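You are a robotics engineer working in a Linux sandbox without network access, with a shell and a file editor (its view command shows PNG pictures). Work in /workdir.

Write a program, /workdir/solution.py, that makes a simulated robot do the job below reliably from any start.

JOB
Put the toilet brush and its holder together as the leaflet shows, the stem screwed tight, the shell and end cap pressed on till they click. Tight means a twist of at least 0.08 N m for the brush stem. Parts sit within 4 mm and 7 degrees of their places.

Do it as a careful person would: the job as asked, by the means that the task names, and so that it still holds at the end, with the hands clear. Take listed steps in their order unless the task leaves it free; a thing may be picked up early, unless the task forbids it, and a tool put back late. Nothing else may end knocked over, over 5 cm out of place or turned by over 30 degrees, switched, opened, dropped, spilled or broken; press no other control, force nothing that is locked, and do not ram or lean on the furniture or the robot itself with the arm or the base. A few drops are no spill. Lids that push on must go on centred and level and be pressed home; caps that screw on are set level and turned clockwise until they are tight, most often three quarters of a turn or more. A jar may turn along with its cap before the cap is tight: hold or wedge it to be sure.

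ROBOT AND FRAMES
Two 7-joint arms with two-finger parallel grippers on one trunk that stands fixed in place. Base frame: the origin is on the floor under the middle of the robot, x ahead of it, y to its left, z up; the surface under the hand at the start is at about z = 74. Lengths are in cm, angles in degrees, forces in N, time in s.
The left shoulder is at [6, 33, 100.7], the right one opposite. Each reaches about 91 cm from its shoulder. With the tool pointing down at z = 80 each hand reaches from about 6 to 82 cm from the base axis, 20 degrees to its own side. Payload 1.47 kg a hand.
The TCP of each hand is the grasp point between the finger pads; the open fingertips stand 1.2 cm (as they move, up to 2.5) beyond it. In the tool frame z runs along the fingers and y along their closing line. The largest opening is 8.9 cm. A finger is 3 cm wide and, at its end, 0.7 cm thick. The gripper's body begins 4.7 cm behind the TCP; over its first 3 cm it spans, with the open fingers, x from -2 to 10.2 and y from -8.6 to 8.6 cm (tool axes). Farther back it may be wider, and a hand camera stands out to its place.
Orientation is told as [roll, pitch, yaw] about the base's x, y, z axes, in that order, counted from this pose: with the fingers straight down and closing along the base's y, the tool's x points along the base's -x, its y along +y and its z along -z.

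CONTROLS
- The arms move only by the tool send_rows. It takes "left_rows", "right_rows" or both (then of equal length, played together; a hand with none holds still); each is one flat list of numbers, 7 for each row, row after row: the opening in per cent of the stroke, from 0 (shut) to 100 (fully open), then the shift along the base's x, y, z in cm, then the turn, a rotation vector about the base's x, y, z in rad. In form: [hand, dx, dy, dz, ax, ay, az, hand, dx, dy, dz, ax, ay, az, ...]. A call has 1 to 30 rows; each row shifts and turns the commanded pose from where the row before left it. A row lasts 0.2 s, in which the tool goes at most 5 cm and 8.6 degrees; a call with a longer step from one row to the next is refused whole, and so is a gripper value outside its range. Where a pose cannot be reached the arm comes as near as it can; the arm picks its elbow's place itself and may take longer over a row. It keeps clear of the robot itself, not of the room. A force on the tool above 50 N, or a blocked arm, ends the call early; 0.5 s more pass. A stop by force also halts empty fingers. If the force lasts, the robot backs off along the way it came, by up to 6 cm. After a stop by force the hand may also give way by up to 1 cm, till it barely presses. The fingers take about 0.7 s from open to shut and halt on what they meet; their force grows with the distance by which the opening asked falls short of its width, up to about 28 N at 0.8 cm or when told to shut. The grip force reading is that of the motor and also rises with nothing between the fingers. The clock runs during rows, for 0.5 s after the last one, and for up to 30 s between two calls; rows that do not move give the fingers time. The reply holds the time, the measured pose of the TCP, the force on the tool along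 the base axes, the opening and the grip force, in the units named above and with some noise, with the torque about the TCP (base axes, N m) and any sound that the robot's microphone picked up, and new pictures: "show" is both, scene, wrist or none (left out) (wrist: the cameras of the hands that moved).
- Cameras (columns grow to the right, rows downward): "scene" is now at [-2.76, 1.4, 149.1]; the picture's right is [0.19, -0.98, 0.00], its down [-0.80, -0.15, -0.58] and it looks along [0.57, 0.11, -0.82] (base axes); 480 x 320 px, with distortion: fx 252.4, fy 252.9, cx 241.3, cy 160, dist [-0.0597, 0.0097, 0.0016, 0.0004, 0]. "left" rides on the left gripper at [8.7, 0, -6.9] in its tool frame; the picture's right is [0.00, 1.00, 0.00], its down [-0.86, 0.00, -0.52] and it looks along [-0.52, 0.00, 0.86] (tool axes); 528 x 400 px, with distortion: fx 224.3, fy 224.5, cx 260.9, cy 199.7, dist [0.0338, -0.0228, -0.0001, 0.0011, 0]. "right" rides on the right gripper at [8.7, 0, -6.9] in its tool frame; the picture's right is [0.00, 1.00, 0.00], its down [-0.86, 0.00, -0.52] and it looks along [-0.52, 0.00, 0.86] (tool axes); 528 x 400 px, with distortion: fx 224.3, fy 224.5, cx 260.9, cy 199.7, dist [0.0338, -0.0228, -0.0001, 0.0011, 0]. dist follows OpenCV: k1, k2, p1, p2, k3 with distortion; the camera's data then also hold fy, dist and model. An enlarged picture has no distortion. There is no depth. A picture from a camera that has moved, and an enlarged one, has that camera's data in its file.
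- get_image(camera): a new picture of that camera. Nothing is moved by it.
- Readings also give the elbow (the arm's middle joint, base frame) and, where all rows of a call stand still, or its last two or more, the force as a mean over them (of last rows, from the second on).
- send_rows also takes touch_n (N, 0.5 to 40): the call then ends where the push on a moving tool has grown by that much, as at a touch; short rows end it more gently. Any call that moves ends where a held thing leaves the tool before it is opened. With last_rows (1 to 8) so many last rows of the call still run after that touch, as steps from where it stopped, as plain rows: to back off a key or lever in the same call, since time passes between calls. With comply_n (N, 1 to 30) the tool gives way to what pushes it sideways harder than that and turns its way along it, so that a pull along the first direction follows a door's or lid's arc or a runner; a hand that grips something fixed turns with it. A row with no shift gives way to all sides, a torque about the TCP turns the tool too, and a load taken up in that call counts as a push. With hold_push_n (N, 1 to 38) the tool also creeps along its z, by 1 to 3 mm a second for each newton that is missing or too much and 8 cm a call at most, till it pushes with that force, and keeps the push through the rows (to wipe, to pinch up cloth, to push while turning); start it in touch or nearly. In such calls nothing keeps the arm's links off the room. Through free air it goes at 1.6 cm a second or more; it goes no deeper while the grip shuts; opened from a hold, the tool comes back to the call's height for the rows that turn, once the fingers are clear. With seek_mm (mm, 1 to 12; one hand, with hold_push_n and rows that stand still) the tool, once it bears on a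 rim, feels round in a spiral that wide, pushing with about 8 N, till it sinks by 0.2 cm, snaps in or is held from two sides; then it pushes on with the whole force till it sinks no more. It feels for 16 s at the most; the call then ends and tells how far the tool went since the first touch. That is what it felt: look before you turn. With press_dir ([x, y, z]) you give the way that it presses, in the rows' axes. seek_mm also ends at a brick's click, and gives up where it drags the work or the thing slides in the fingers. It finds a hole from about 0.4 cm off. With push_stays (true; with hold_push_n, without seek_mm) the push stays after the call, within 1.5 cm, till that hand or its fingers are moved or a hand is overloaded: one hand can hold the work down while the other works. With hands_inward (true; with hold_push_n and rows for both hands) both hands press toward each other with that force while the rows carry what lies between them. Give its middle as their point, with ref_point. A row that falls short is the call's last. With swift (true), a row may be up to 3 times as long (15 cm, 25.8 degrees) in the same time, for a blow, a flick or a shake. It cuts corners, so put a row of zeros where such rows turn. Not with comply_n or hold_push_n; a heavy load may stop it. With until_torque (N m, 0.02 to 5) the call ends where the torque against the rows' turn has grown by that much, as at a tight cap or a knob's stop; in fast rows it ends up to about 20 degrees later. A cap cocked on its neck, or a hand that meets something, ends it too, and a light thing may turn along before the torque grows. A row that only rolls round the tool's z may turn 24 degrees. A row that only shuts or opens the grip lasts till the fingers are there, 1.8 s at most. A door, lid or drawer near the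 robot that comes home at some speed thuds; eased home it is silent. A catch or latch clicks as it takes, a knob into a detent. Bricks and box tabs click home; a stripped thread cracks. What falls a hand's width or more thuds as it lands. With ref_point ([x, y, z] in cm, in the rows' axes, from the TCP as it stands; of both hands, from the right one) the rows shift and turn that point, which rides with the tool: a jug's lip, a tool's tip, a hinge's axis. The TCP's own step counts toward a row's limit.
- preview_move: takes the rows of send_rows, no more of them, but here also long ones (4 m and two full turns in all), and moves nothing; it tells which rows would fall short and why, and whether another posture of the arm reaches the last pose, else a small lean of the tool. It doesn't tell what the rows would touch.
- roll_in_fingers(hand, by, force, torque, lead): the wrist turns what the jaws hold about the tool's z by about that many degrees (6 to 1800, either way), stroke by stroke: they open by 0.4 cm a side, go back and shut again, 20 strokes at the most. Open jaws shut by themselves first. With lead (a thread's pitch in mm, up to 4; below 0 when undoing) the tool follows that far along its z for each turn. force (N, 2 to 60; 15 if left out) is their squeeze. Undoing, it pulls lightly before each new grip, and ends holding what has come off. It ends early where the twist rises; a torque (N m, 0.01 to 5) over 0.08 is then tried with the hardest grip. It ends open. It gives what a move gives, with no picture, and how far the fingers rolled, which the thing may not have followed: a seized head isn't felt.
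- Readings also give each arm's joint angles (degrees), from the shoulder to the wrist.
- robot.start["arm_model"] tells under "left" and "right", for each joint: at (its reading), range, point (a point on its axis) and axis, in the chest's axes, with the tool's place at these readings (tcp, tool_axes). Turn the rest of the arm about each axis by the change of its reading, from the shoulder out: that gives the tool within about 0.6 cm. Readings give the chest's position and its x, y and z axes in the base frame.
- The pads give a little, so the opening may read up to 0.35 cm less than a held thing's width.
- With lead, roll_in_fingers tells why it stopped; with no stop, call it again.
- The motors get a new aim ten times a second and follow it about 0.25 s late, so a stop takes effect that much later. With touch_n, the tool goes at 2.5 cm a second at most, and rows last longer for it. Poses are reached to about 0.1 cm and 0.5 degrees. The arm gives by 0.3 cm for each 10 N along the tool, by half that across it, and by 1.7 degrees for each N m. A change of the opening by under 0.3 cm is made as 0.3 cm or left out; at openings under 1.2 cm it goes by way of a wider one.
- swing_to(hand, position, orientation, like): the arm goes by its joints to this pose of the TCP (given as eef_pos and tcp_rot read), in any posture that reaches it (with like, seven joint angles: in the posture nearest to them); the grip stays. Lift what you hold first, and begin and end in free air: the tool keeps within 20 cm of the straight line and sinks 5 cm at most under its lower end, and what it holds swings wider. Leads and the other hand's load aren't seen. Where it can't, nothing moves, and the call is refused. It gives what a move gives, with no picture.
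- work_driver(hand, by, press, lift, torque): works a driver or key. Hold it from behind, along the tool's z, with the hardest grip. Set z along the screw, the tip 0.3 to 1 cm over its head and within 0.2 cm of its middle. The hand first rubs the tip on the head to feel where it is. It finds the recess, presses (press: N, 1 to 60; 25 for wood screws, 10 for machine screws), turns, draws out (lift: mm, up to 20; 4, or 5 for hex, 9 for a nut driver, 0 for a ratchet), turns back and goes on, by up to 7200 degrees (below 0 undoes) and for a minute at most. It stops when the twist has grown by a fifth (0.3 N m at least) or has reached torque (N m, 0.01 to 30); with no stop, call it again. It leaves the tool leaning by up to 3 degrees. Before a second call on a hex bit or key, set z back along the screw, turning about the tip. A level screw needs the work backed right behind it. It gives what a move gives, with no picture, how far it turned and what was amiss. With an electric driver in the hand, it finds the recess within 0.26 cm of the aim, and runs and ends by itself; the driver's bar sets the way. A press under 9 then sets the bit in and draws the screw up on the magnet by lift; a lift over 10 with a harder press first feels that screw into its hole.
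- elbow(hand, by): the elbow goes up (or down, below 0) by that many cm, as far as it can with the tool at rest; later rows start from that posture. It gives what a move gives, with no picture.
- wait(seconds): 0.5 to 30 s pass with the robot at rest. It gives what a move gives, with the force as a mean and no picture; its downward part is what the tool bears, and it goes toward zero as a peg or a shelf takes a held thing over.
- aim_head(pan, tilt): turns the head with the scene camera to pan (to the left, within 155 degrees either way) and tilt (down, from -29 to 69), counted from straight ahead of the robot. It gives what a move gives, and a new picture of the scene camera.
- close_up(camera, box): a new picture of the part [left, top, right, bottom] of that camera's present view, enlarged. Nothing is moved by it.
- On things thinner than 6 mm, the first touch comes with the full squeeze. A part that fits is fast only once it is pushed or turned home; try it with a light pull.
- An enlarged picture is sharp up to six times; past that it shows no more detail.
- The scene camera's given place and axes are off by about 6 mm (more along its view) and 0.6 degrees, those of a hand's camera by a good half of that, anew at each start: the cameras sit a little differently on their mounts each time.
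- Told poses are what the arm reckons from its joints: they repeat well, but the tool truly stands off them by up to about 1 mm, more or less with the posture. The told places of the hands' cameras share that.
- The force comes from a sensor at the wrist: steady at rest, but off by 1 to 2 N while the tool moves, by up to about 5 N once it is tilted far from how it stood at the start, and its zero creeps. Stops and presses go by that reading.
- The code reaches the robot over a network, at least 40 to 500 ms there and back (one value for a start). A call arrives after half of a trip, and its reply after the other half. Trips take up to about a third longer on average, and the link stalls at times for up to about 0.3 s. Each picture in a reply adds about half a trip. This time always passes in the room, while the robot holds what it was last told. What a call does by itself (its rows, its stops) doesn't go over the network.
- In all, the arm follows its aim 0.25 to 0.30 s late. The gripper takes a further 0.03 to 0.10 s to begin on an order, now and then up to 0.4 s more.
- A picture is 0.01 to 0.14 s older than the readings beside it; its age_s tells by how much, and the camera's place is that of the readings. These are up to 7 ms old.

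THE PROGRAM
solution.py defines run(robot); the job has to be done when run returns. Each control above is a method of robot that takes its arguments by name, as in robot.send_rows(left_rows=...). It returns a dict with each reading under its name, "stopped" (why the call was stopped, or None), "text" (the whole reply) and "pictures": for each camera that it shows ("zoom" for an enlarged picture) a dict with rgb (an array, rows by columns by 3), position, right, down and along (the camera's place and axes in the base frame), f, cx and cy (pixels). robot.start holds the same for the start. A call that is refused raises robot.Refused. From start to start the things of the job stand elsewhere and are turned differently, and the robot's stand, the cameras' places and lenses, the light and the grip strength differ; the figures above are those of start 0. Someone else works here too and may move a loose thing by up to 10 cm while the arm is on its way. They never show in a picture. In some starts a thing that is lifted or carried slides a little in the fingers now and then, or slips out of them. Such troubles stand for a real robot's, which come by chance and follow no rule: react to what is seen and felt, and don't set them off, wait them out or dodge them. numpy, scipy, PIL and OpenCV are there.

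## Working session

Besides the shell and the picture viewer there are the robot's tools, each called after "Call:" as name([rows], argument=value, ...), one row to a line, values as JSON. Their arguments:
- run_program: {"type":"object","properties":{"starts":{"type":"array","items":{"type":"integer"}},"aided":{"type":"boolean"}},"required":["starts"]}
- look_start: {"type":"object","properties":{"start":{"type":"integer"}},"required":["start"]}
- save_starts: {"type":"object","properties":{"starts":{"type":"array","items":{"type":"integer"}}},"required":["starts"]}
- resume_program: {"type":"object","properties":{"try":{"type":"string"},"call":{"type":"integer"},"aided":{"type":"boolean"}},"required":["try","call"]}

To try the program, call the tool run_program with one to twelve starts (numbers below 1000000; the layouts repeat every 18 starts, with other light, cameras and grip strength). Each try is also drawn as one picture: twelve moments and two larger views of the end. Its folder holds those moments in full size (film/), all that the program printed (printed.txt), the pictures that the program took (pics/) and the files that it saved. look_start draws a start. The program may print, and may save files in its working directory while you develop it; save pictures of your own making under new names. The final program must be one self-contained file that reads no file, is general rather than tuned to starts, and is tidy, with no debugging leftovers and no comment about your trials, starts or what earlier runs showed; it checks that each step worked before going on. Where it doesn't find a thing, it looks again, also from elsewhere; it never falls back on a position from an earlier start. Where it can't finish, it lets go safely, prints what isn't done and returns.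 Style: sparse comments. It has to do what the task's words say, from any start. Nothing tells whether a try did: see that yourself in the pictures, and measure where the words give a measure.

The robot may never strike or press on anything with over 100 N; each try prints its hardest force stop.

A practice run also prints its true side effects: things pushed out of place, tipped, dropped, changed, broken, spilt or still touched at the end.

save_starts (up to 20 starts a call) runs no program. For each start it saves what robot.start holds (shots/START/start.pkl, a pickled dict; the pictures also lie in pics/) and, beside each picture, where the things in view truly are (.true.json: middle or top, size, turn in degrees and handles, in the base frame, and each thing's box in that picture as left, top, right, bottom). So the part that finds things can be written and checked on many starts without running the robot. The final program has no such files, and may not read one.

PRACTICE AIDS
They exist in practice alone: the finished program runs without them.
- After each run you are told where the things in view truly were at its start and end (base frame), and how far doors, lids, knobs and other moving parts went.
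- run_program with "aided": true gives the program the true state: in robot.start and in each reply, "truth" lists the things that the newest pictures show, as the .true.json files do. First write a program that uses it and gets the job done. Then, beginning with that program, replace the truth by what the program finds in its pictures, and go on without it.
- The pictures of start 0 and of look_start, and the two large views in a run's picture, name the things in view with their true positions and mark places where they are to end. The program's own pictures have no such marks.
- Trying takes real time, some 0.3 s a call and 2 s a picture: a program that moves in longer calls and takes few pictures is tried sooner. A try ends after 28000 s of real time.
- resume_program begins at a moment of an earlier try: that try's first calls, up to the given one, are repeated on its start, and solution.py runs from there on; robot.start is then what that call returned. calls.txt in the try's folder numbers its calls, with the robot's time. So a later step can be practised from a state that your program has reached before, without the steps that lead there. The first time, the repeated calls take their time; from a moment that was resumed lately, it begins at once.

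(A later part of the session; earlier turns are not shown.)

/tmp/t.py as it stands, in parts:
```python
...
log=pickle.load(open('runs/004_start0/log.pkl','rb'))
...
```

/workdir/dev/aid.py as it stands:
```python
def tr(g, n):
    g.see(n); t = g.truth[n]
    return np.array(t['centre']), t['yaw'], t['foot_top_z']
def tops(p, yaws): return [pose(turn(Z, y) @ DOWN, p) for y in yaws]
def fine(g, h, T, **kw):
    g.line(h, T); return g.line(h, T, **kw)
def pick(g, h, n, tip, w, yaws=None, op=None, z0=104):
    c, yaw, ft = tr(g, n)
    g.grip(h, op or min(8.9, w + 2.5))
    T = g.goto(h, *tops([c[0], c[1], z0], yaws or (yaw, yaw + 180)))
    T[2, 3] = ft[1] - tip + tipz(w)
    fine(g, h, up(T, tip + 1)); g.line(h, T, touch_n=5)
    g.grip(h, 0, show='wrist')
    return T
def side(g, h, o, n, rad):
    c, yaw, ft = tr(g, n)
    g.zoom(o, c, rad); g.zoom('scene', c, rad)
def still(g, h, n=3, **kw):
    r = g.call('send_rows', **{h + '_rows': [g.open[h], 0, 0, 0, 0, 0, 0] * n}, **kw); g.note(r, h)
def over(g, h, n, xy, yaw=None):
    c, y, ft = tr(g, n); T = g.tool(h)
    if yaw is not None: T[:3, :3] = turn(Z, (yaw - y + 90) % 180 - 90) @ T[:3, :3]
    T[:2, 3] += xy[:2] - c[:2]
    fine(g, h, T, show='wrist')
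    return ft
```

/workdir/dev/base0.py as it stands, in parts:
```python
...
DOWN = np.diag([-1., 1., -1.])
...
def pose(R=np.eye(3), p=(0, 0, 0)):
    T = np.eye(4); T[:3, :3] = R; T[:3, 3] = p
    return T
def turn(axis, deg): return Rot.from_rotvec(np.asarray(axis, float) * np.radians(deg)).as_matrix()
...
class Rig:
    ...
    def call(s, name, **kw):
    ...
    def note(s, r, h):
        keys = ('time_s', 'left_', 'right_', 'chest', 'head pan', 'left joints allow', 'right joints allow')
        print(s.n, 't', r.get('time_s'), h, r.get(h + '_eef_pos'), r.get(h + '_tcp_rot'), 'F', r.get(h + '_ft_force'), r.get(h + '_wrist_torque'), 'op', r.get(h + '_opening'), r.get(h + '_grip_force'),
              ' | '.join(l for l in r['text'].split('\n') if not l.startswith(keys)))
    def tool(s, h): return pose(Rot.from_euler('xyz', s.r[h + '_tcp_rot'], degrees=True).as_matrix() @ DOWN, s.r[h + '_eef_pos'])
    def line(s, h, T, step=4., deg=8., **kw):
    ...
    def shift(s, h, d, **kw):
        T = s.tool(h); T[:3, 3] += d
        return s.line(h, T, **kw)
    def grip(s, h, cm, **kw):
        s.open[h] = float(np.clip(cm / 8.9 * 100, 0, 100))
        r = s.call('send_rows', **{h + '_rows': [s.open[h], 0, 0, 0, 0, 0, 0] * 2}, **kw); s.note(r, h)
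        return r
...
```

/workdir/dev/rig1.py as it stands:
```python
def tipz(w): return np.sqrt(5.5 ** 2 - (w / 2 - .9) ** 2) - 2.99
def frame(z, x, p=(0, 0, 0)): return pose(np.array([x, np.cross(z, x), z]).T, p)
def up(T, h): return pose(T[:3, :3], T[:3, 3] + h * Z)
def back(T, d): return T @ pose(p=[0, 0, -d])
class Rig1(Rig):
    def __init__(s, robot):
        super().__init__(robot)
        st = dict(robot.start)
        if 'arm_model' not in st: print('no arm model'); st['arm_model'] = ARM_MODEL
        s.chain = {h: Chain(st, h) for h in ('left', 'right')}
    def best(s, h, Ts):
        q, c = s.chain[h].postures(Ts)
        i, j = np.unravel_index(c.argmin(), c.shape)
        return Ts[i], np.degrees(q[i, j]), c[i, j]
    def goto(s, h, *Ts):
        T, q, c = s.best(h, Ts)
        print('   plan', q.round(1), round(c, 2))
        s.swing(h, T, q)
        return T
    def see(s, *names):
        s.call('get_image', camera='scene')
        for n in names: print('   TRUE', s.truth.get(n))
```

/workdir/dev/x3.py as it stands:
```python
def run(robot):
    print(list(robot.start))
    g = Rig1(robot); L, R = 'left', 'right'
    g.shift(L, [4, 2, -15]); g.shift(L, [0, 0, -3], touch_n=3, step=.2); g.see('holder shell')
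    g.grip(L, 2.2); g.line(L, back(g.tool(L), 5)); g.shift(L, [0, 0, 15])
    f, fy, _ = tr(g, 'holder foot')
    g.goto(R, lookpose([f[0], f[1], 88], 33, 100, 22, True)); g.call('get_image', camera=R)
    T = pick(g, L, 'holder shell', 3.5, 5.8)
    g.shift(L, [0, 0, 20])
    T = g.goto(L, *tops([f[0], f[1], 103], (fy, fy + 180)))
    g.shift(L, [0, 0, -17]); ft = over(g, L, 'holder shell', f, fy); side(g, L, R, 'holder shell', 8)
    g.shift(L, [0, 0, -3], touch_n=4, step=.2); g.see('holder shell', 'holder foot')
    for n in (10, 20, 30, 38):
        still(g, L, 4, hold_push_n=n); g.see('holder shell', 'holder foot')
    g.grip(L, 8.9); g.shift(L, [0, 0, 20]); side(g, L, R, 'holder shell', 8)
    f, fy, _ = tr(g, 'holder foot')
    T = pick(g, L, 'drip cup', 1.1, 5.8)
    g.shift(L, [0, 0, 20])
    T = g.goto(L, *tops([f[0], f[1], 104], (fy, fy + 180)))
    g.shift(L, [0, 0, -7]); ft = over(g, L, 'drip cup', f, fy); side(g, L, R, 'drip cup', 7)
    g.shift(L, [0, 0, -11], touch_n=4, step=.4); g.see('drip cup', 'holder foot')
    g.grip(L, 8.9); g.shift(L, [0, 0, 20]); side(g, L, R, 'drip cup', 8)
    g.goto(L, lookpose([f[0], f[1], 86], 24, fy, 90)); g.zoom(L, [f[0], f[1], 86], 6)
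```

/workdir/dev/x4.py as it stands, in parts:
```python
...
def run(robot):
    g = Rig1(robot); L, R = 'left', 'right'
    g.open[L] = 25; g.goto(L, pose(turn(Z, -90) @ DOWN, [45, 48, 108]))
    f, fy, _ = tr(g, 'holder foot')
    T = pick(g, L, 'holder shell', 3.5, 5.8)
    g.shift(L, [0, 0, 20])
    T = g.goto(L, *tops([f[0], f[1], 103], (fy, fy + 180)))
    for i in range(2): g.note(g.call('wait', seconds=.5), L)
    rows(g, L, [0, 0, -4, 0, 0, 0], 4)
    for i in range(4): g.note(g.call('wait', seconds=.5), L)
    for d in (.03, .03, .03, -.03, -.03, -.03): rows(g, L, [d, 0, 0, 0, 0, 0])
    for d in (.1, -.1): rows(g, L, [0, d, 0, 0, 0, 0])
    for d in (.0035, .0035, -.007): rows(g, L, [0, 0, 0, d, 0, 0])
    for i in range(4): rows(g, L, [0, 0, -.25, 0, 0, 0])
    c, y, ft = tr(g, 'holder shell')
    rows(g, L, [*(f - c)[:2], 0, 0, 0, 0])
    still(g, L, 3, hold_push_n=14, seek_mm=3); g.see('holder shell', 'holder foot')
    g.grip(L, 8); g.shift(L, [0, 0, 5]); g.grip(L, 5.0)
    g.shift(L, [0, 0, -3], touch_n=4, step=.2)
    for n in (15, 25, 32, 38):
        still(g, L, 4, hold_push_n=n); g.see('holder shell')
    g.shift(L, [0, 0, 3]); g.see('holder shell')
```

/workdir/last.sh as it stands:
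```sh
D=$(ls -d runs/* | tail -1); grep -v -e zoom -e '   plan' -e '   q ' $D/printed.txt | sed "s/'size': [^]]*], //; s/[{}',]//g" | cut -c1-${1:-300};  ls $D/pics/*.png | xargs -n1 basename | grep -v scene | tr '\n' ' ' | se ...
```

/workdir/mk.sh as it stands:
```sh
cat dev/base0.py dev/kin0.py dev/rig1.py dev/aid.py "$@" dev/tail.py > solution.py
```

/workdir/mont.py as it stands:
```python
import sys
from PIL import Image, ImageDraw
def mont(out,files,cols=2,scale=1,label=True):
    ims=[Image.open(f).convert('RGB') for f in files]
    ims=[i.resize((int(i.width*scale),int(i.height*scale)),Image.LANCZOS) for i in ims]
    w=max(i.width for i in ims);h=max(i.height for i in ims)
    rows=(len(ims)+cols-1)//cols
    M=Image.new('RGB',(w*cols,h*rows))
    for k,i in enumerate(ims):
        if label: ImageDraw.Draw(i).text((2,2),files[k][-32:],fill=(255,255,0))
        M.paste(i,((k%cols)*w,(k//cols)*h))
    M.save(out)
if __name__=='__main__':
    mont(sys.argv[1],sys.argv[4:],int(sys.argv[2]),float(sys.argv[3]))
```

View /tmp/a.png

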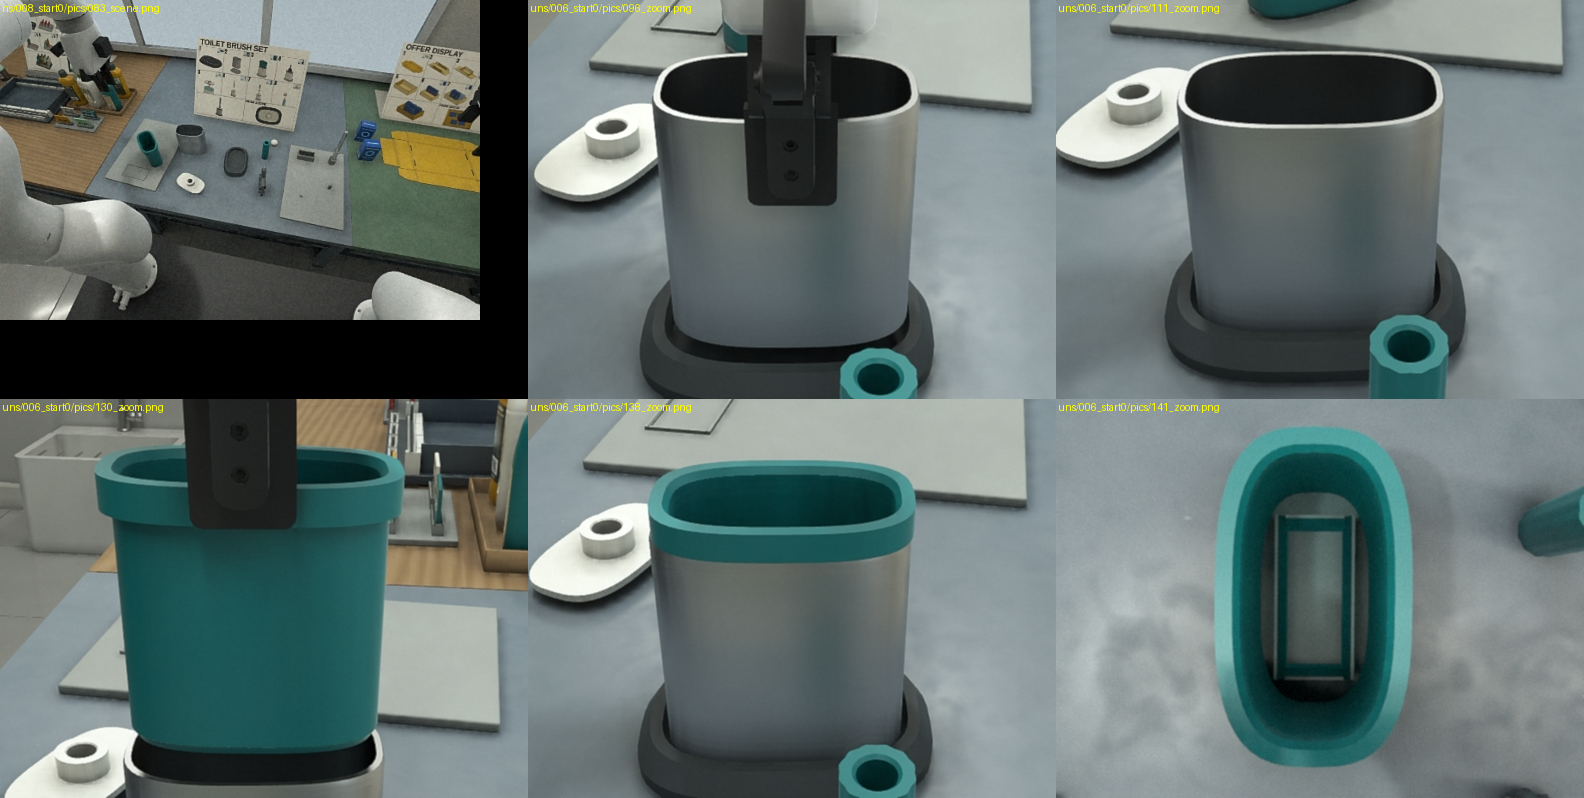

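```bash
cd /workdir; python - <<'E'
import pickle
print([(n,name[:3],len(r.get('truth',[]))) for n,name,kw,r in pickle.load(open(f'runs/006_start0/log.pkl','rb'))])
E
python - <<'E'
s=open('/workdir/dev/x4.py').read()
s=s.replace("    g.open[L] = 25; g.goto","    g.shift(L, [4, 2, -15]); g.shift(L, [0, 0, -3], touch_n=3, step=.2); g.see('holder shell')\n    g.grip(L, 2.2); g.line(L, back(g.tool(L), 5)); g.shift(L, [-4, 0, 8])\n    g.goto")
open('/workdir/dev/x4.py','w').write(s)
E
bash mk.sh dev/x4.py
```

```text
[(1, 'get', 12), (2, 'get', 12), (3, 'get', 12), (4, 'sen', 13), (5, 'sen', 13), (6, 'get', 13), (7, 'sen', 0), (8, 'sen', 0), (9, 'sen', 0), (10, 'get', 0), (11, 'swi', 0), (12, 'get', 0), (13, 'get', 0), (14, 'sen', 0), (15, 'swi', 0), (16, 'sen', 0), (17, 'sen', 0), (18, 'sen', 0), (19, 'sen', 15), (20, 'sen', 14), (21, 'swi', 14), (22, 'sen', 14), (23, 'get', 14), (24, 'sen', 14), (25, 'sen', 14), (26, 'get', 14), (27, 'clo', 14), (28, 'clo', 14), (29, 'sen', 14), (30, 'get', 14), (31, 'sen', 14), (32, 'get', 14), (33, 'sen', 14), (34, 'get', 14), (35, 'sen', 14), (36, 'get', 14), (37, 'sen', 14), (38, 'get', 14), (39, 'sen', 14), (40, 'sen', 14), (41, 'get', 14), (42, 'clo', 14), (43, 'clo', 14), (44, 'get', 14), (45, 'get', 14), (46, 'sen', 14), (47, 'swi', 16), (48, 'sen', 16), (49, 'sen', 16), (50, 'sen', 16), (51, 'sen', 16), (52, 'sen', 15), (53, 'swi', 14), (54, 'sen', 14), (55, 'get', 14), (56, 'sen', 14), (57, 'sen', 14), (58, 'get', 14), (59, 'clo', 14), (60, 'clo', 14), (61, 'sen', 14), (62, 'get', 14), (63, 'sen', 14), (64, 'sen', 13), (65, 'get', 13), (66, 'clo', 13), (67, 'clo', 13), (68, 'swi', 14), (69, 'clo', 14)]
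```

Call:
resume_program(try="005_start0", call=56, aided=true)

```text
start 0: the program ran to its end; ended at 114 s after 60 calls; force stops 0; side effects: brush shell is still touched; picture: runs/009_start0/film.png
truly, at the start (base frame, cm): holder foot middle [49.0, 13.1, 74.9], turned -173.0 degrees; drip cup middle [44.3, 42.8, 79.6], turned -140.0 degrees; brush head middle [39.4, 2.3, 80.9], turned 11.0 degrees; splash guard middle [36.9, 26.4, 75.2], turned -109.0 degrees; handle grip middle [53.3, 3.2, 78.2], turned 65.0 degrees; holder shell middle [49.8, 28.6, 76.9], turned 97.0 degrees; brush stem middle [55.3, -20.9, 83.0], turned -92.0 degrees; end cap middle [60.0, 0.6, 75.0], turned -93.0 degrees; cistern block box middle [61.0, -33.5, 78.1], turned -86.0 degrees; brush parts board middle [45.4, -15.1, 75.6], turned -92.0 degrees; cistern block box middle [70.0, -33.0, 78.1], turned -96.0 degrees; yellow display tray left inner wall middle [65.5, -43.1, 74.1], turned to 0.0 degrees (shut 90.0, open 0.0); yellow display tray left wall top middle [65.5, -46.0, 74.1], turned to 0.0 degrees (shut 90.0, open 0.0); yellow display tray left front ear middle [56.1, -48.9, 74.1], turned to 0.0 degrees (shut 90.0, open 0.0); yellow display tray left outer wall middle [65.5, -49.0, 74.1], turned to 0.0 degrees (shut 90.0, open 0.0); brush leaflet middle [78.2, 14.3, 87.3], turned -92.0 degrees
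truly, at the end (base frame, cm): holder foot middle [48.9, 13.1, 74.9], turned -173.0 degrees; drip cup middle [44.3, 42.8, 79.6], turned -140.0 degrees; brush head middle [39.4, 2.3, 80.9], turned 11.0 degrees; splash guard middle [36.9, 26.4, 75.2], turned -109.0 degrees; handle grip middle [53.3, 3.2, 78.2], turned 65.0 degrees; holder shell middle [48.8, 14.0, 80.5], turned -172.0 degrees; brush stem middle [55.3, -20.9, 83.0], turned -92.0 degrees; end cap middle [60.0, 0.6, 75.0], turned -93.0 degrees; brush leaflet middle [78.2, 14.3, 87.3], turned -92.0 degrees; brush parts board middle [45.4, -15.1, 75.6], turned -92.0 degrees; holder parts board middle [47.2, 46.2, 74.5], turned -94.0 degrees; cistern block box middle [61.0, -33.5, 78.1], turned -86.0 degrees; yellow display tray left front ear middle [56.1, -48.9, 74.1], turned to 0.0 degrees (shut 90.0, open 0.0)
truly, parts that move: yellow display tray left inner wall turns from 90 (shut) to 0 (open) degrees: 0 at the start, 0 to 0 on the way, 0 at the end; yellow display tray left wall top turns from 90 (shut) to 0 (open) degrees: 0 at the start, 0 to 0 on the way, 0 at the end; yellow display tray left front ear turns from 90 (shut) to 0 (open) degrees: 0 at the start, 0 to 0 on the way, 0 at the end; yellow display tray left outer wall turns from 90 (shut) to 0 (open) degrees: 0 at the start, 0 to 0 on the way, 0 at the end
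```

```bash
cd /workdir; bash last.sh 400 | tail -n +7
```

```text
10 t 58.2 left [44.98 47.99 108.0] [-0.1 -0.1 -89.8] F [0.0 -0.2 0.3] [0.02 0.01 0.0] op 2.2 0.0 
   TRUE name: holder foot centre: [49.0 13.1 74.9] yaw: -173.0 tilt: 0 foot_top_z: [74.0 75.8]
   TRUE name: holder shell centre: [51.9 29.9 79.5] yaw: 95.0 tilt: 177 foot_top_z: [74.0 85.0]
13 t 59.8 left [44.99 47.99 108.01] [-0.2 -0.1 -89.9] F [0.0 -0.2 0.3] [0.03 -0.01 0.0] op 8.27 0.1 
14 t 63.6 left [51.89 29.84 103.98] [0.2 -0.1 95.0] F [-0.1 0.1 0.3] [-0.02 -0.01 0.0] op 8.27 0.0 
15 t 65.3 left [51.87 29.97 88.17] [-0.3 -0.1 95.2] F [-0.7 0.0 0.4] [0.0 -0.08 0.01] op 8.27 0.1 
16 t 66.1 left [51.91 29.81 88.17] [0.2 0.0 94.7] F [-0.2 0.2 0.3] [-0.03 -0.02 0.0] op 8.27 0.0 
17 t 68.6 left [51.86 29.91 83.55] [-0.1 0.3 95.2] F [0.0 0.0 0.1] [0.0 0.0 0.0] op 8.27 0.1 
18 t 70.0 left [51.91 29.94 83.58] [-0.1 0.3 95.2] F [-0.4 0.2 0.8] [-0.04 -0.06 0.0] op 5.81 28.0 
19 t 71.7 left [51.86 29.96 103.58] [-0.1 0.3 95.1] F [-0.2 -0.4 -1.2] [0.06 -0.03 -0.01] op 5.81 27.8 
20 t 74.7 left [49.04 13.05 103.02] [0.0 0.1 -173.2] F [0.0 0.4 -0.2] [-0.07 0.0 0.0] op 5.81 27.6 
21 t 75.8 left [49.05 13.06 103.02] [0.0 0.1 -173.3] F [-0.1 0.4 -0.2] [-0.06 -0.01 0.0] op 5.81 28.2 
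22 t 76.9 left [49.05 13.06 103.02] [0.0 0.1 -173.3] F [0.1 0.3 -0.3] [-0.05 0.02 0.0] op 5.81 27.7 
23 t 78.3 left [48.95 13.12 87.02] [0.1 0.2 -173.3] F [0.0 0.0 -0.7] [-0.01 0.01 0.01] op 5.81 28.6 
24 t 79.3 left [48.98 13.1 87.01] [0.0 0.1 -173.3] F [-0.2 -0.2 -0.8] [0.02 -0.03 0.0] op 5.81 28.6 
25 t 80.4 left [48.98 13.1 87.02] [0.0 0.1 -173.3] F [0.0 -0.1 -0.9] [0.01 -0.01 0.0] op 5.81 28.3 
26 t 81.5 left [48.98 13.1 87.02] [0.0 0.1 -173.3] F [-0.2 -0.1 -0.9] [0.01 -0.03 0.0] op 5.81 27.8 
27 t 82.5 left [48.98 13.1 87.02] [0.0 0.1 -173.3] F [-0.1 -0.1 -0.8] [0.02 -0.01 0.0] op 5.81 27.4 
28 t 83.4 left [48.98 13.11 87.02] [0.0 0.1 -173.3] F [-0.3 -0.2 -0.8] [0.03 -0.04 0.0] op 5.81 28.1 
29 t 84.2 left [49.08 13.14 86.98] [0.0 0.1 -173.2] F [0.0 0.0 -0.7] [0.0 -0.01 0.0] op 5.81 28.8 
30 t 85.0 left [49.07 13.13 86.98] [0.0 0.1 -173.3] F [0.0 -0.1 -0.3] [0.02 0.01 0.0] op 5.81 28.1 
31 t 85.9 left [49.07 13.13 86.98] [0.0 0.1 -173.3] F [0.0 -0.1 -0.4] [0.01 0.0 0.0] op 5.81 27.8 
32 t 86.7 left [49.07 13.13 86.98] [0.0 0.1 -173.3] F [-0.1 -0.1 -0.6] [0.01 -0.01 0.01] op 5.81 28.1 
33 t 87.5 left [48.97 13.07 87.06] [0.0 0.1 -173.3] F [-0.3 0.1 -0.9] [-0.01 -0.04 0.0] op 5.81 28.0 
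34 t 88.3 left [48.99 13.22 86.98] [0.0 0.1 -173.2] F [0.1 0.2 -0.8] [-0.04 0.01 0.0] op 5.81 27.9 
35 t 89.2 left [48.99 13.1 86.95] [0.0 0.1 -173.3] F [0.0 0.0 -0.6] [0.0 0.0 0.0] op 5.81 27.5 
36 t 90.0 left [49.0 13.12 87.02] [0.0 0.1 -173.3] F [0.3 0.0 -0.7] [0.01 0.04 0.0] op 5.81 27.3 
37 t 90.8 left [49.0 13.12 86.98] [-0.5 0.1 -172.7] F [0.1 0.0 -1.0] [-0.01 0.02 0.0] op 5.81 28.4 
38 t 91.7 left [49.0 13.12 87.05] [0.0 0.1 -173.3] F [0.3 0.2 -1.1] [-0.04 0.04 0.0] op 5.81 27.9 
39 t 92.5 left [48.98 13.12 86.77] [0.0 0.1 -173.2] F [-0.1 0.8 -1.0] [-0.12 -0.01 0.0] op 5.81 27.4 
40 t 93.3 left [49.01 13.12 86.51] [0.0 0.1 -173.2] F [-0.1 0.4 -0.5] [-0.07 -0.01 0.0] op 5.81 27.6 
41 t 94.2 left [49.02 13.12 86.23] [0.0 0.1 -173.2] F [-0.3 0.1 -0.2] [-0.03 -0.04 0.01] op 5.81 27.9 
42 t 95.0 left [48.98 13.11 85.93] [0.0 0.1 -173.2] F [-0.2 0.2 -0.5] [-0.04 -0.03 0.01] op 5.81 27.6 
   TRUE name: holder shell centre: [48.7 13.1 81.7] yaw: -173.0 tilt: 180 foot_top_z: [76.4 87.0]
44 t 95.9 left [49.31 13.1 86.05] [0.0 0.1 -173.2] F [-0.3 0.4 -0.7] [-0.07 -0.04 0.0] op 5.81 27.8 
45 t 99.3 left [49.13 13.15 84.28] [-0.3 -0.3 -173.2] F [-1.0 0.8 1.7] [-0.03 0.02 -0.01] op 5.81 28.0 the left tool went since the first touch: [-0.17 0.04 -0.82] | stopped in row 3 (left hand): it sank and bears again or is held from two sides; the commanded pose is now the measured one
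   TRUE name: holder shell centre: [48.9 13.1 80.1] yaw: -173.0 tilt: 180 foot_top_z: [74.8 85.3]
   TRUE name: holder foot centre: [48.9 13.1 74.9] yaw: -173.0 tilt: 0 foot_top_z: [74.0 75.8]
47 t 100.6 left [49.13 13.15 84.28] [-0.3 -0.3 -173.2] F [0.0 0.4 0.3] [-0.07 0.0 0.0] op 7.96 0.0 
48 t 101.7 left [49.11 13.08 89.28] [-0.2 -0.2 -173.2] F [0.1 0.3 0.1] [-0.05 0.02 0.0] op 7.96 0.1 
49 t 103.1 left [49.12 13.18 89.33] [-0.2 -0.2 -173.2] F [0.2 0.3 0.2] [-0.04 0.03 -0.01] op 4.95 0.0 
50 t 105.9 left [49.13 13.16 87.53] [-0.2 -0.2 -173.2] F [-0.2 0.4 0.9] [-0.04 0.02 0.0] op 4.95 0.0 stopped in row 11 (left hand): the force on the tool changed by as much as was asked; the commanded pose now lies on the rows line as far along as the tool got
51 t 108.0 left [49.29 12.69 87.31] [0.5 0.0 -173.5] F [-1.6 -3.5 8.6] [-0.15 -0.05 -0.07] op 4.95 0.0 
   TRUE name: holder shell centre: [48.9 13.1 80.1] yaw: -173.0 tilt: 180 foot_top_z: [74.8 85.3]
53 t 110.1 left [49.11 13.08 85.46] [-0.1 -0.4 -173.3] F [-0.1 -1.0 1.7] [-0.04 -0.01 0.0] op 5.04 1.2 
   TRUE name: holder shell centre: [48.9 13.8 80.4] yaw: -173.0 tilt: 172 foot_top_z: [74.7 86.1]
55 t 111.7 left [49.14 13.16 83.0] [-0.3 -0.4 -173.2] F [-0.2 -0.5 0.7] [0.04 -0.01 0.01] op 4.95 0.0 
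   TRUE name: holder shell centre: [48.9 14.1 80.5] yaw: -173.0 tilt: 169 foot_top_z: [74.7 86.3]
57 t 113.2 left [49.33 12.86 81.68] [-0.7 0.5 -173.2] F [-4.6 -0.7 18.9] [0.55 -0.07 0.13] op 4.95 0.4 
   TRUE name: holder shell centre: [48.9 14.4 80.6] yaw: -173.0 tilt: 166 foot_top_z: [74.7 86.5]
59 t 114.1 left [49.07 13.12 83.6] [-0.3 -0.4 -173.2] F [-0.3 -0.3 0.4] [-0.01 -0.05 0.0] op 4.95 0.2 
   TRUE name: holder shell centre: [48.8 14.0 80.5] yaw: -172.0 tilt: 170 foot_top_z: [74.8 86.2]
                                                                                                                                                                                                                                                                                                                                                                                                                
068_left 069_right 087_left 
```

```bash
cd /workdir && cat >> dev/aid.py <<'E'
def rows(g, h, d, n=1, pause=0, **kw):
    r = g.call('send_rows', **{h + '_rows': [g.open[h], *d] * n + [g.open[h], 0, 0, 0, 0, 0, 0] * pause}, **kw); g.note(r, h)
E
cat > dev/x5.py <<'E'
def run(robot):
    g = Rig1(robot); L, R = 'left', 'right'
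    g.grip(L, 6.8)
    T = g.tool(L); g.line(L, pose(turn(Z, -173 + 45) @ DOWN, [48.9, 13.1, 89]))
    g.shift(L, [0, 0, -3], touch_n=4, step=.2)
    for n in (15, 25, 32, 38):
        still(g, L, 4, hold_push_n=n); g.see('holder shell')
    rows(g, L, [0, 0, -.1, 0, 0, 0], 3); g.see('holder shell')
    g.shift(L, [0, 0, 4]); g.see('holder shell')
E
bash mk.sh dev/x5.py
```

```text
(no output)
```

Call:
resume_program(try="009_start0", call=104, aided=true)

```text
start 0: the program ran to its end; ended at 129 s after 18 calls; force stops 0; side effects: none; picture: runs/010_start0/film.png
truly, at the start (base frame, cm): holder foot middle [49.0, 13.1, 74.9], turned -173.0 degrees; drip cup middle [44.3, 42.8, 79.6], turned -140.0 degrees; brush head middle [39.4, 2.3, 80.9], turned 11.0 degrees; splash guard middle [36.9, 26.4, 75.2], turned -109.0 degrees; handle grip middle [53.3, 3.2, 78.2], turned 65.0 degrees; holder shell middle [49.8, 28.6, 76.9], turned 97.0 degrees; brush stem middle [55.3, -20.9, 83.0], turned -92.0 degrees; end cap middle [60.0, 0.6, 75.0], turned -93.0 degrees; cistern block box middle [61.0, -33.5, 78.1], turned -86.0 degrees; brush parts board middle [45.4, -15.1, 75.6], turned -92.0 degrees; cistern block box middle [70.0, -33.0, 78.1], turned -96.0 degrees; yellow display tray left inner wall middle [65.5, -43.1, 74.1], turned to 0.0 degrees (shut 90.0, open 0.0); yellow display tray left wall top middle [65.5, -46.0, 74.1], turned to 0.0 degrees (shut 90.0, open 0.0); yellow display tray left front ear middle [56.1, -48.9, 74.1], turned to 0.0 degrees (shut 90.0, open 0.0); yellow display tray left outer wall middle [65.5, -49.0, 74.1], turned to 0.0 degrees (shut 90.0, open 0.0); brush leaflet middle [78.2, 14.3, 87.3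], turned -92.0 degrees
truly, at the end (base frame, cm): holder foot middle [49.0, 13.1, 74.9], turned -173.0 degrees; drip cup middle [44.3, 42.8, 79.6], turned -140.0 degrees; brush head middle [39.4, 2.3, 80.9], turned 11.0 degrees; splash guard middle [36.2, 26.5, 75.2], turned -110.0 degrees; handle grip middle [53.3, 3.2, 78.2], turned 65.0 degrees; holder shell middle [43.0, 29.3, 77.6], turned 99.0 degrees; brush stem middle [55.3, -20.9, 83.0], turned -92.0 degrees; end cap middle [60.0, 0.6, 75.0], turned -93.0 degrees; brush leaflet middle [78.2, 14.3, 87.3], turned -92.0 degrees; brush parts board middle [45.4, -15.1, 75.6], turned -92.0 degrees; holder parts board middle [47.2, 46.2, 74.5], turned -94.0 degrees; cistern block box middle [61.0, -33.5, 78.1], turned -86.0 degrees; yellow display tray left front ear middle [56.1, -48.9, 74.1], turned to 0.0 degrees (shut 90.0, open 0.0)
truly, parts that move: yellow display tray left inner wall turns from 90 (shut) to 0 (open) degrees: 0 at the start, 0 to 0 on the way, 0 at the end; yellow display tray left wall top turns from 90 (shut) to 0 (open) degrees: 0 at the start, 0 to 0 on the way, 0 at the end; yellow display tray left front ear turns from 90 (shut) to 0 (open) degrees: 0 at the start, 0 to 0 on the way, 0 at the end; yellow display tray left outer wall turns from 90 (shut) to 0 (open) degrees: 0 at the start, 0 to 0 on the way, 0 at the end
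```

```bash
cd /workdir; bash last.sh 400 | tail -n +2
```

```text
5 t 114.6 left [48.85 13.01 89.06] [0.2 0.2 -128.0] F [-0.3 0.3 0.2] [-0.04 -0.05 0.0] op 6.8 0.1 
6 t 118.3 left [48.84 13.05 86.03] [0.1 0.2 -128.2] F [0.1 -0.2 0.5] [0.02 0.02 0.01] op 6.8 0.0 
7 t 119.7 left [48.9 13.01 83.64] [0.1 0.2 -128.2] F [0.0 -0.1 0.6] [0.02 0.01 0.0] op 6.8 0.1 
   TRUE name: holder shell centre: [43.0 29.3 77.6] yaw: 99.0 tilt: 98 foot_top_z: [73.7 81.4]
9 t 121.2 left [48.84 13.04 81.22] [0.1 0.2 -128.2] F [0.1 -0.4 0.4] [0.05 0.02 0.01] op 6.8 0.1 
   TRUE name: holder shell centre: [43.0 29.3 77.6] yaw: 99.0 tilt: 98 foot_top_z: [73.7 81.4]
11 t 122.7 left [48.89 13.05 78.84] [0.2 0.2 -128.1] F [0.3 0.2 0.3] [-0.04 0.04 0.01] op 6.8 0.0 
   TRUE name: holder shell centre: [43.0 29.3 77.6] yaw: 99.0 tilt: 98 foot_top_z: [73.7 81.4]
13 t 125.1 left [49.07 12.91 77.4] [0.3 0.2 -128.0] F [-7.6 2.7 22.5] [0.07 0.16 0.13] op 7.39 13.3 
   TRUE name: holder shell centre: [43.0 29.3 77.6] yaw: 99.0 tilt: 98 foot_top_z: [73.7 81.4]
15 t 127.3 left [49.18 12.83 77.31] [0.4 0.6 -127.9] F [-3.9 0.4 25.2] [0.43 0.32 0.11] op 7.63 16.7 
   TRUE name: holder shell centre: [43.0 29.3 77.6] yaw: 99.0 tilt: 98 foot_top_z: [73.7 81.4]
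17 t 128.4 left [48.9 13.06 80.2] [0.3 0.0 -127.9] F [0.0 -0.1 0.5] [0.0 0.0 0.0] op 6.8 0.0 stopped in row 1 (left hand): the held thing left the tool; the commanded pose is now the measured one
   TRUE name: holder shell centre: [43.0 29.3 77.6] yaw: 99.0 tilt: 98 foot_top_z: [73.7 81.4]
                                                                                                                                                                                                                                                                                                                                                                                                                
126_left 127_right 
```

```bash
cd /workdir; ls runs/010_start0/film; python -c "
from PIL import Image; i=Image.open('runs/010_start0/film.png'); print(i.size)"; paste <(sed -n '46,70p' runs/009_start0/calls.txt) <(sed -n '46,70p' runs/010_start0/calls.txt) | tr '\n\t' '; '; head -12 runs/009_start0/printed.txt | cut -c1-200
```

```text
00_46s.png
01_58s.png
02_64s.png
03_75s.png
04_86s.png
05_92s.png
06_111s.png
07_118s.png
08_121s.png
09_125s.png
10_127s.png
11_129s.png
(1280, 1000)
46 35.2 s send_rows 46 35.2 s send_rows;47 37.9 s send_rows 47 37.9 s send_rows;48 39.1 s send_rows 48 39.1 s send_rows;49 39.2 s get_image 49 39.2 s get_image;50 40.7 s send_rows 50 40.7 s send_rows;51 40.8 s get_image 51 40.8 s get_image;52 43.1 s send_rows 52 43.1 s send_rows;53 43.2 s get_image 53 43.2 s get_image;54 46.2 s send_rows 54 46.2 s send_rows;55 46.3 s get_image 55 46.3 s get_image;56 47.9 s wait 56 47.9 s wait;57 48.0 s get_image 57 48.0 s get_image;58 48.1 s get_image 58 48.1 s get_image;59 48.2 s get_image 59 48.2 s get_image;60 49.6 s send_rows 60 49.6 s send_rows;61 52.5 s send_rows 61 52.5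 s send_rows;62 52.6 s get_image 62 52.6 s get_image;63 53.9 s send_rows 63 53.9 s send_rows;64 54.9 s send_rows 64 54.9 s send_rows;65 56.1 s send_rows 65 56.1 s send_rows;66 58.2 s swing_to 66 58.2 s swing_to;67 58.2 s get_image 67 58.2 s get_image;68 58.4 s get_image 68 58.4 s get_image;69 59.8 s send_rows 69 59.8 s send_rows;70 63.6 s swing_to 70 63.6 s swing_to;4 t 49.6 left [53.09, 25.09, 87.63] [0.1, -44.5, -173.0] F [0.1, 0.2, -0.4] [-0.08, -0.05, 0.04] op 0.55 27.3 
5 t 52.5 left [53.1, 25.03, 85.73] [0.0, -44.6, -173.0] F [-0.3, -0.1, 0.7] [-0.09, -0.06, 0.04] op 0.55 27.0 stopped in row 12 (left hand): the force on the tool changed by as much as was asked; the 
   TRUE {'name': 'holder shell', 'centre': [51.9, 29.9, 79.5], 'size': [10.0, 5.8, 10.5], 'yaw': 95.0, 'tilt': 177, 'foot_top_z': [74.0, 85.0]}
7 t 53.9 left [53.1, 25.03, 85.72] [0.0, -44.6, -173.0] F [-0.1, -0.1, 0.3] [-0.01, -0.03, 0.03] op 2.2 0.1 
8 t 54.9 left [56.59, 25.41, 89.32] [-0.2, -44.8, -172.9] F [-0.1, -0.3, -0.1] [-0.01, 0.02, 0.01] op 2.2 0.1 
9 t 56.1 left [52.53, 25.5, 97.25] [-0.1, -44.9, -172.9] F [-0.1, -0.2, 0.3] [0.0, -0.02, 0.01] op 2.2 0.0 
   plan [-20.8 -11.8  -0.2 110.9  -0.   80.9  69. ] 0.03
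10 t 58.2 left [44.98, 47.99, 108.0] [-0.1, -0.1, -89.8] F [0.0, -0.2, 0.3] [0.02, 0.01, 0.0] op 2.2 0.0 
   q [-20.9, -11.7, -0.1, 110.8, 0.0, 81.1, 69.2]
   TRUE {'name': 'holder foot', 'centre': [49.0, 13.1, 74.9], 'size': [12.8, 8.6, 1.8], 'yaw': -173.0, 'tilt': 0, 'foot_top_z': [74.0, 75.8]}
   TRUE {'name': 'holder shell', 'centre': [51.9, 29.9, 79.5], 'size': [10.0, 5.8, 10.5], 'yaw': 95.0, 'tilt': 177, 'foot_top_z': [74.0, 85.0]}
13 t 59.8 left [44.99, 47.99, 108.01] [-0.2, -0.1, -89.9] F [0.0, -0.2, 0.3] [0.03, -0.01, 0.0] op 8.27 0.1 
```

View /workdir/runs/010_start0/film.png

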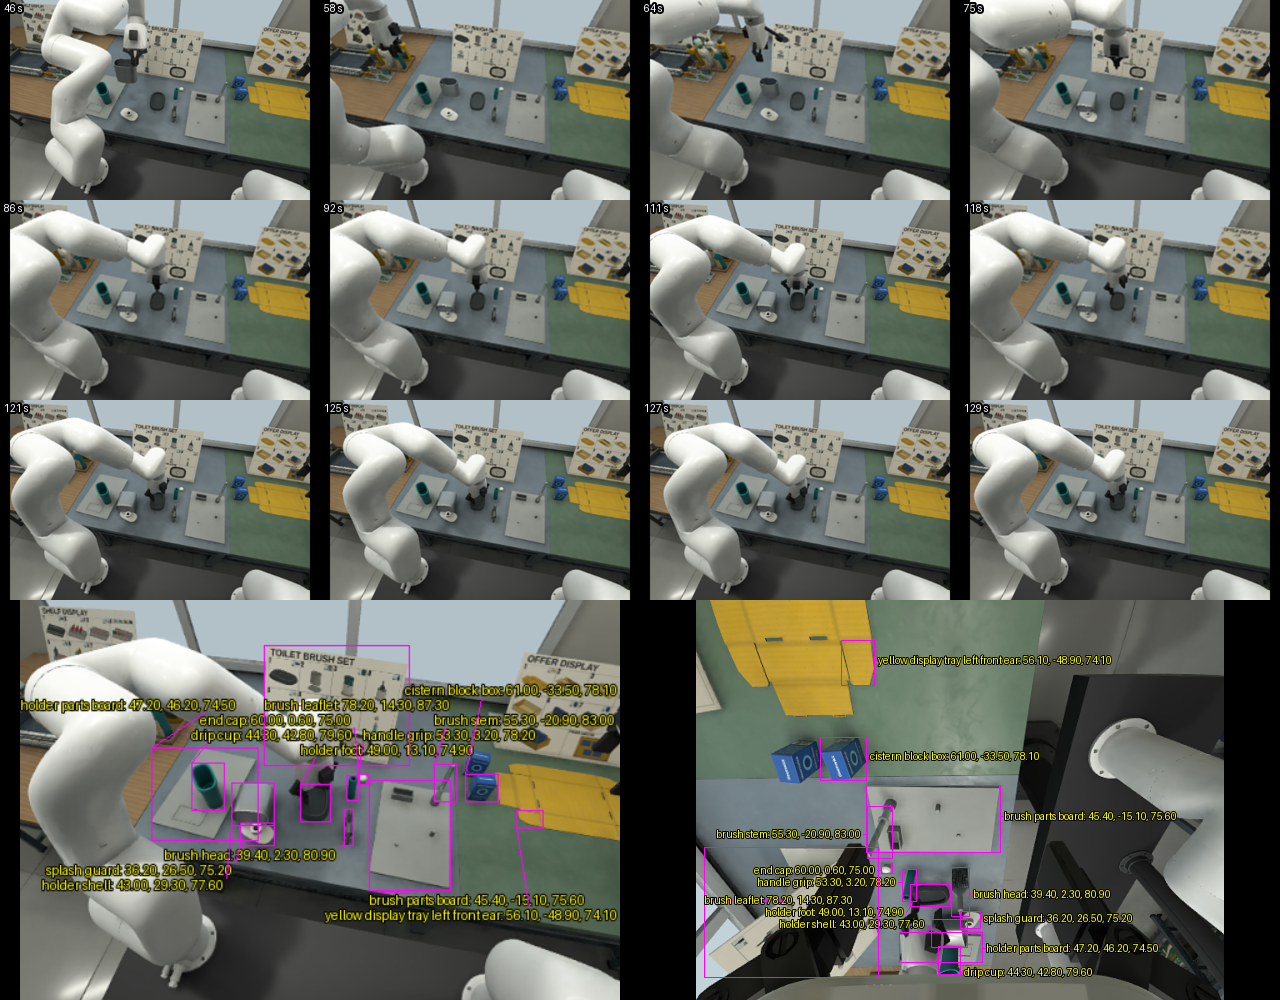

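```bash
cd /workdir; python mont.py /tmp/a.png 3 1 $(ls runs/010_start0/film/* | sed -n '2,4p') $(ls runs/009_start0/film/* | sed -n '2,4p'); head -c 600 runs/010_start0/printed.txt; paste <(sed -n '71,80p' runs/009_start0/calls.txt) <(sed -n '71,80p' runs/010_start0/calls.txt)
```

```text
4 t 112.8 left [49.29, 13.13, 82.97] [-0.1, 0.0, -173.0] F [-0.1, -0.1, 0.3] [0.02, -0.01, -0.01] op 6.8 0.0 
5 t 114.6 left [48.85, 13.01, 89.06] [0.2, 0.2, -128.0] F [-0.3, 0.3, 0.2] [-0.04, -0.05, 0.0] op 6.8 0.1 
6 t 118.3 left [48.84, 13.05, 86.03] [0.1, 0.2, -128.2] F [0.1, -0.2, 0.5] [0.02, 0.02, 0.01] op 6.8 0.0 
7 t 119.7 left [48.9, 13.01, 83.64] [0.1, 0.2, -128.2] F [0.0, -0.1, 0.6] [0.02, 0.01, 0.0] op 6.8 0.1 
   TRUE {'name': 'holder shell', 'centre': [43.0, 29.3, 77.6], 'size': [10.0, 5.8, 10.5], 'yaw': 99.0, 'tilt': 98, 'foot_top_z': [73.7, 81.4]}
9 t 121.2 left [48.84, 13.04, 71 65.3 s send_rows	71 65.3 s send_rows
72 66.1 s send_rows	72 66.1 s send_rows
73 68.6 s send_rows	73 68.6 s send_rows
74 70.0 s send_rows	74 70.0 s send_rows
75 71.7 s send_rows	75 71.7 s send_rows
76 74.7 s swing_to	76 74.7 s swing_to
77 75.8 s wait	77 75.8 s wait
78 76.9 s wait	78 76.8 s wait
79 78.3 s send_rows	79 78.2 s send_rows
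80 79.3 s wait	80 79.3 s wait
```

View /tmp/a.png

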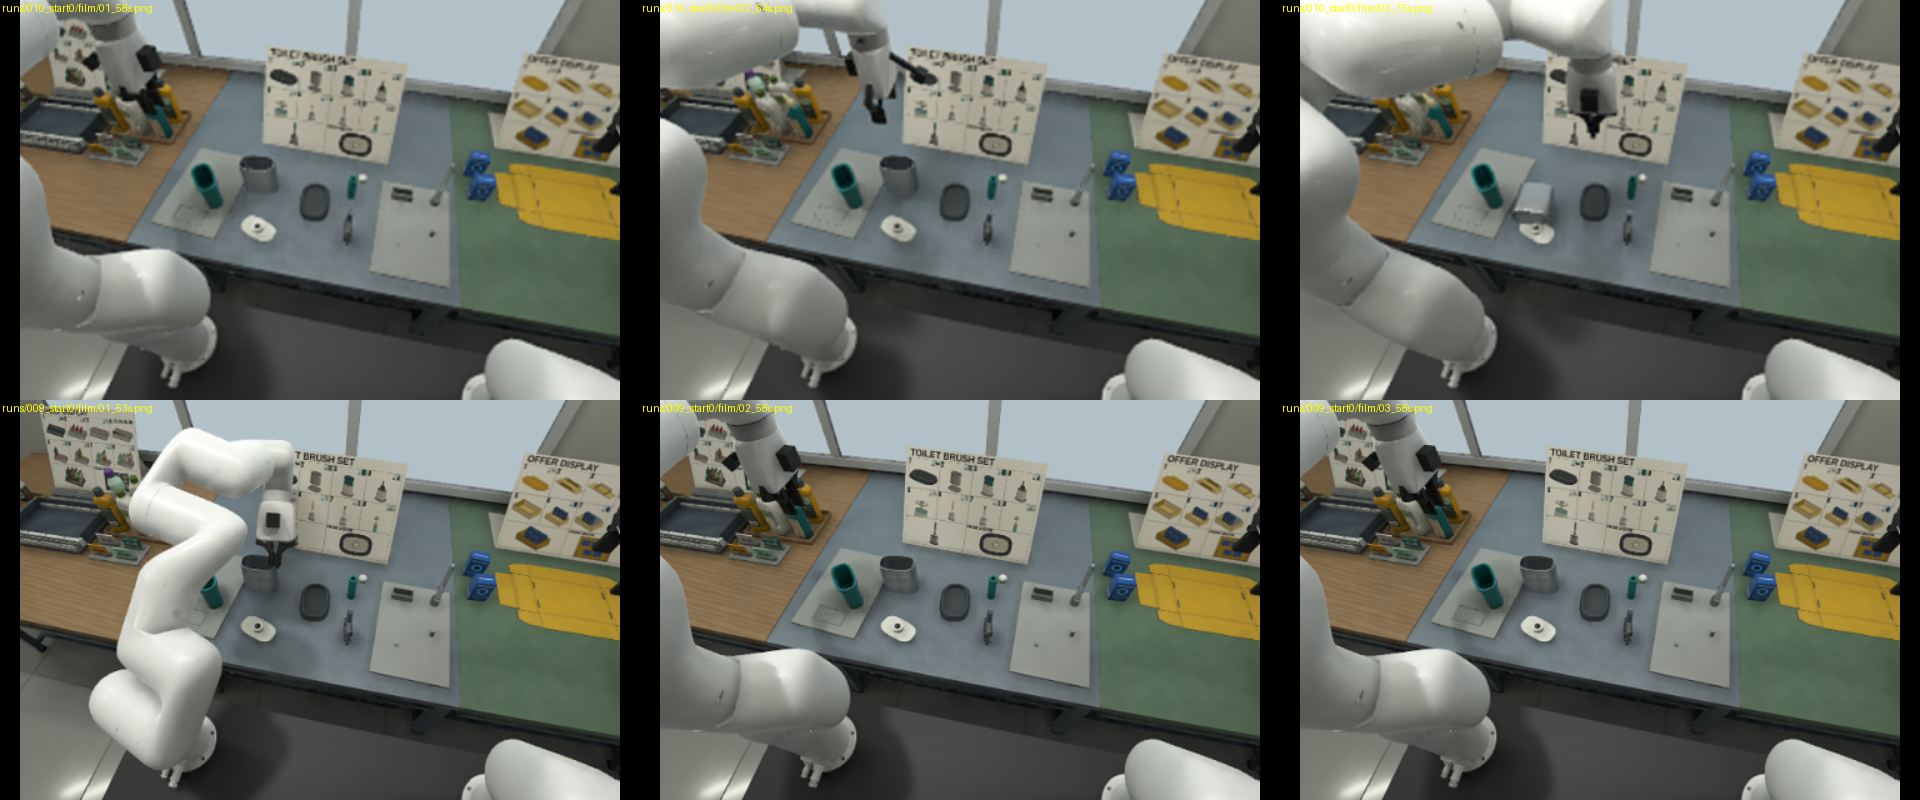

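Call:
resume_program(try="009_start0", call=105, aided=true)

```text
start 0: the program ran to its end; ended at 129 s after 18 calls; force stops 0; side effects: none; picture: runs/011_start0/film.png
truly, at the start (base frame, cm): holder foot middle [49.0, 13.1, 74.9], turned -173.0 degrees; drip cup middle [44.3, 42.8, 79.6], turned -140.0 degrees; brush head middle [39.4, 2.3, 80.9], turned 11.0 degrees; splash guard middle [36.9, 26.4, 75.2], turned -109.0 degrees; handle grip middle [53.3, 3.2, 78.2], turned 65.0 degrees; holder shell middle [49.8, 28.6, 76.9], turned 97.0 degrees; brush stem middle [55.3, -20.9, 83.0], turned -92.0 degrees; end cap middle [60.0, 0.6, 75.0], turned -93.0 degrees; cistern block box middle [61.0, -33.5, 78.1], turned -86.0 degrees; brush parts board middle [45.4, -15.1, 75.6], turned -92.0 degrees; cistern block box middle [70.0, -33.0, 78.1], turned -96.0 degrees; yellow display tray left inner wall middle [65.5, -43.1, 74.1], turned to 0.0 degrees (shut 90.0, open 0.0); yellow display tray left wall top middle [65.5, -46.0, 74.1], turned to 0.0 degrees (shut 90.0, open 0.0); yellow display tray left front ear middle [56.1, -48.9, 74.1], turned to 0.0 degrees (shut 90.0, open 0.0); yellow display tray left outer wall middle [65.5, -49.0, 74.1], turned to 0.0 degrees (shut 90.0, open 0.0); brush leaflet middle [78.2, 14.3, 87.3], turned -92.0 degrees
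truly, at the end (base frame, cm): holder foot middle [49.0, 13.1, 74.9], turned -173.0 degrees; drip cup middle [44.3, 42.8, 79.6], turned -140.0 degrees; brush head middle [39.4, 2.3, 80.9], turned 11.0 degrees; splash guard middle [36.2, 26.5, 75.2], turned -110.0 degrees; handle grip middle [53.3, 3.2, 78.2], turned 65.0 degrees; holder shell middle [43.0, 29.3, 77.6], turned 99.0 degrees; brush stem middle [55.3, -20.9, 83.0], turned -92.0 degrees; end cap middle [60.0, 0.6, 75.0], turned -93.0 degrees; brush leaflet middle [78.2, 14.3, 87.3], turned -92.0 degrees; brush parts board middle [45.4, -15.1, 75.6], turned -92.0 degrees; holder parts board middle [47.2, 46.2, 74.5], turned -94.0 degrees; cistern block box middle [61.0, -33.5, 78.1], turned -86.0 degrees; yellow display tray left front ear middle [56.1, -48.9, 74.1], turned to 0.0 degrees (shut 90.0, open 0.0)
truly, parts that move: yellow display tray left inner wall turns from 90 (shut) to 0 (open) degrees: 0 at the start, 0 to 0 on the way, 0 at the end; yellow display tray left wall top turns from 90 (shut) to 0 (open) degrees: 0 at the start, 0 to 0 on the way, 0 at the end; yellow display tray left front ear turns from 90 (shut) to 0 (open) degrees: 0 at the start, 0 to 0 on the way, 0 at the end; yellow display tray left outer wall turns from 90 (shut) to 0 (open) degrees: 0 at the start, 0 to 0 on the way, 0 at the end
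```

```bash
cd /workdir; bash last.sh 400 | tail -n +2
```

```text
5 t 116.1 left [48.92 13.08 89.01] [0.2 0.2 -128.2] F [0.4 -0.1 0.6] [0.01 0.06 0.0] op 6.8 0.0 
6 t 119.7 left [48.87 13.02 85.98] [0.1 0.2 -128.1] F [-0.3 -0.2 0.5] [0.04 -0.03 0.01] op 6.8 0.0 
7 t 121.1 left [48.87 13.02 83.58] [0.1 0.2 -128.2] F [0.3 0.1 0.4] [-0.01 0.05 0.01] op 6.8 0.1 
   TRUE name: holder shell centre: [43.0 29.3 77.6] yaw: 99.0 tilt: 98 foot_top_z: [73.7 81.4]
9 t 122.6 left [48.87 13.1 81.16] [0.1 0.2 -128.1] F [0.0 0.2 0.2] [-0.03 0.01 0.0] op 6.8 0.1 
   TRUE name: holder shell centre: [43.0 29.3 77.6] yaw: 99.0 tilt: 98 foot_top_z: [73.7 81.4]
11 t 124.2 left [48.91 13.05 78.76] [0.1 0.2 -128.1] F [0.0 0.1 0.2] [-0.02 0.01 0.01] op 6.8 0.0 
   TRUE name: holder shell centre: [43.0 29.3 77.6] yaw: 99.0 tilt: 98 foot_top_z: [73.7 81.4]
13 t 126.2 left [49.17 12.84 77.47] [0.1 0.4 -128.0] F [-3.2 2.0 20.6] [0.38 0.17 0.08] op 7.13 8.3 
   TRUE name: holder shell centre: [43.0 29.3 77.6] yaw: 99.0 tilt: 98 foot_top_z: [73.7 81.4]
15 t 128.2 left [49.25 12.79 77.5] [0.2 0.4 -127.9] F [-6.9 1.1 27.7] [0.46 0.31 0.01] op 7.04 13.9 
   TRUE name: holder shell centre: [43.0 29.3 77.6] yaw: 99.0 tilt: 98 foot_top_z: [73.7 81.4]
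17 t 129.2 left [48.91 13.03 80.11] [0.2 0.0 -127.9] F [0.0 0.1 0.5] [-0.02 0.0 0.0] op 6.8 0.0 stopped in row 1 (left hand): the held thing left the tool; the commanded pose is now the measured one
   TRUE name: holder shell centre: [43.0 29.3 77.6] yaw: 99.0 tilt: 98 foot_top_z: [73.7 81.4]
                                                                                                                                                                                                                                                                                                                                                                                                                
128_left 129_right 
```

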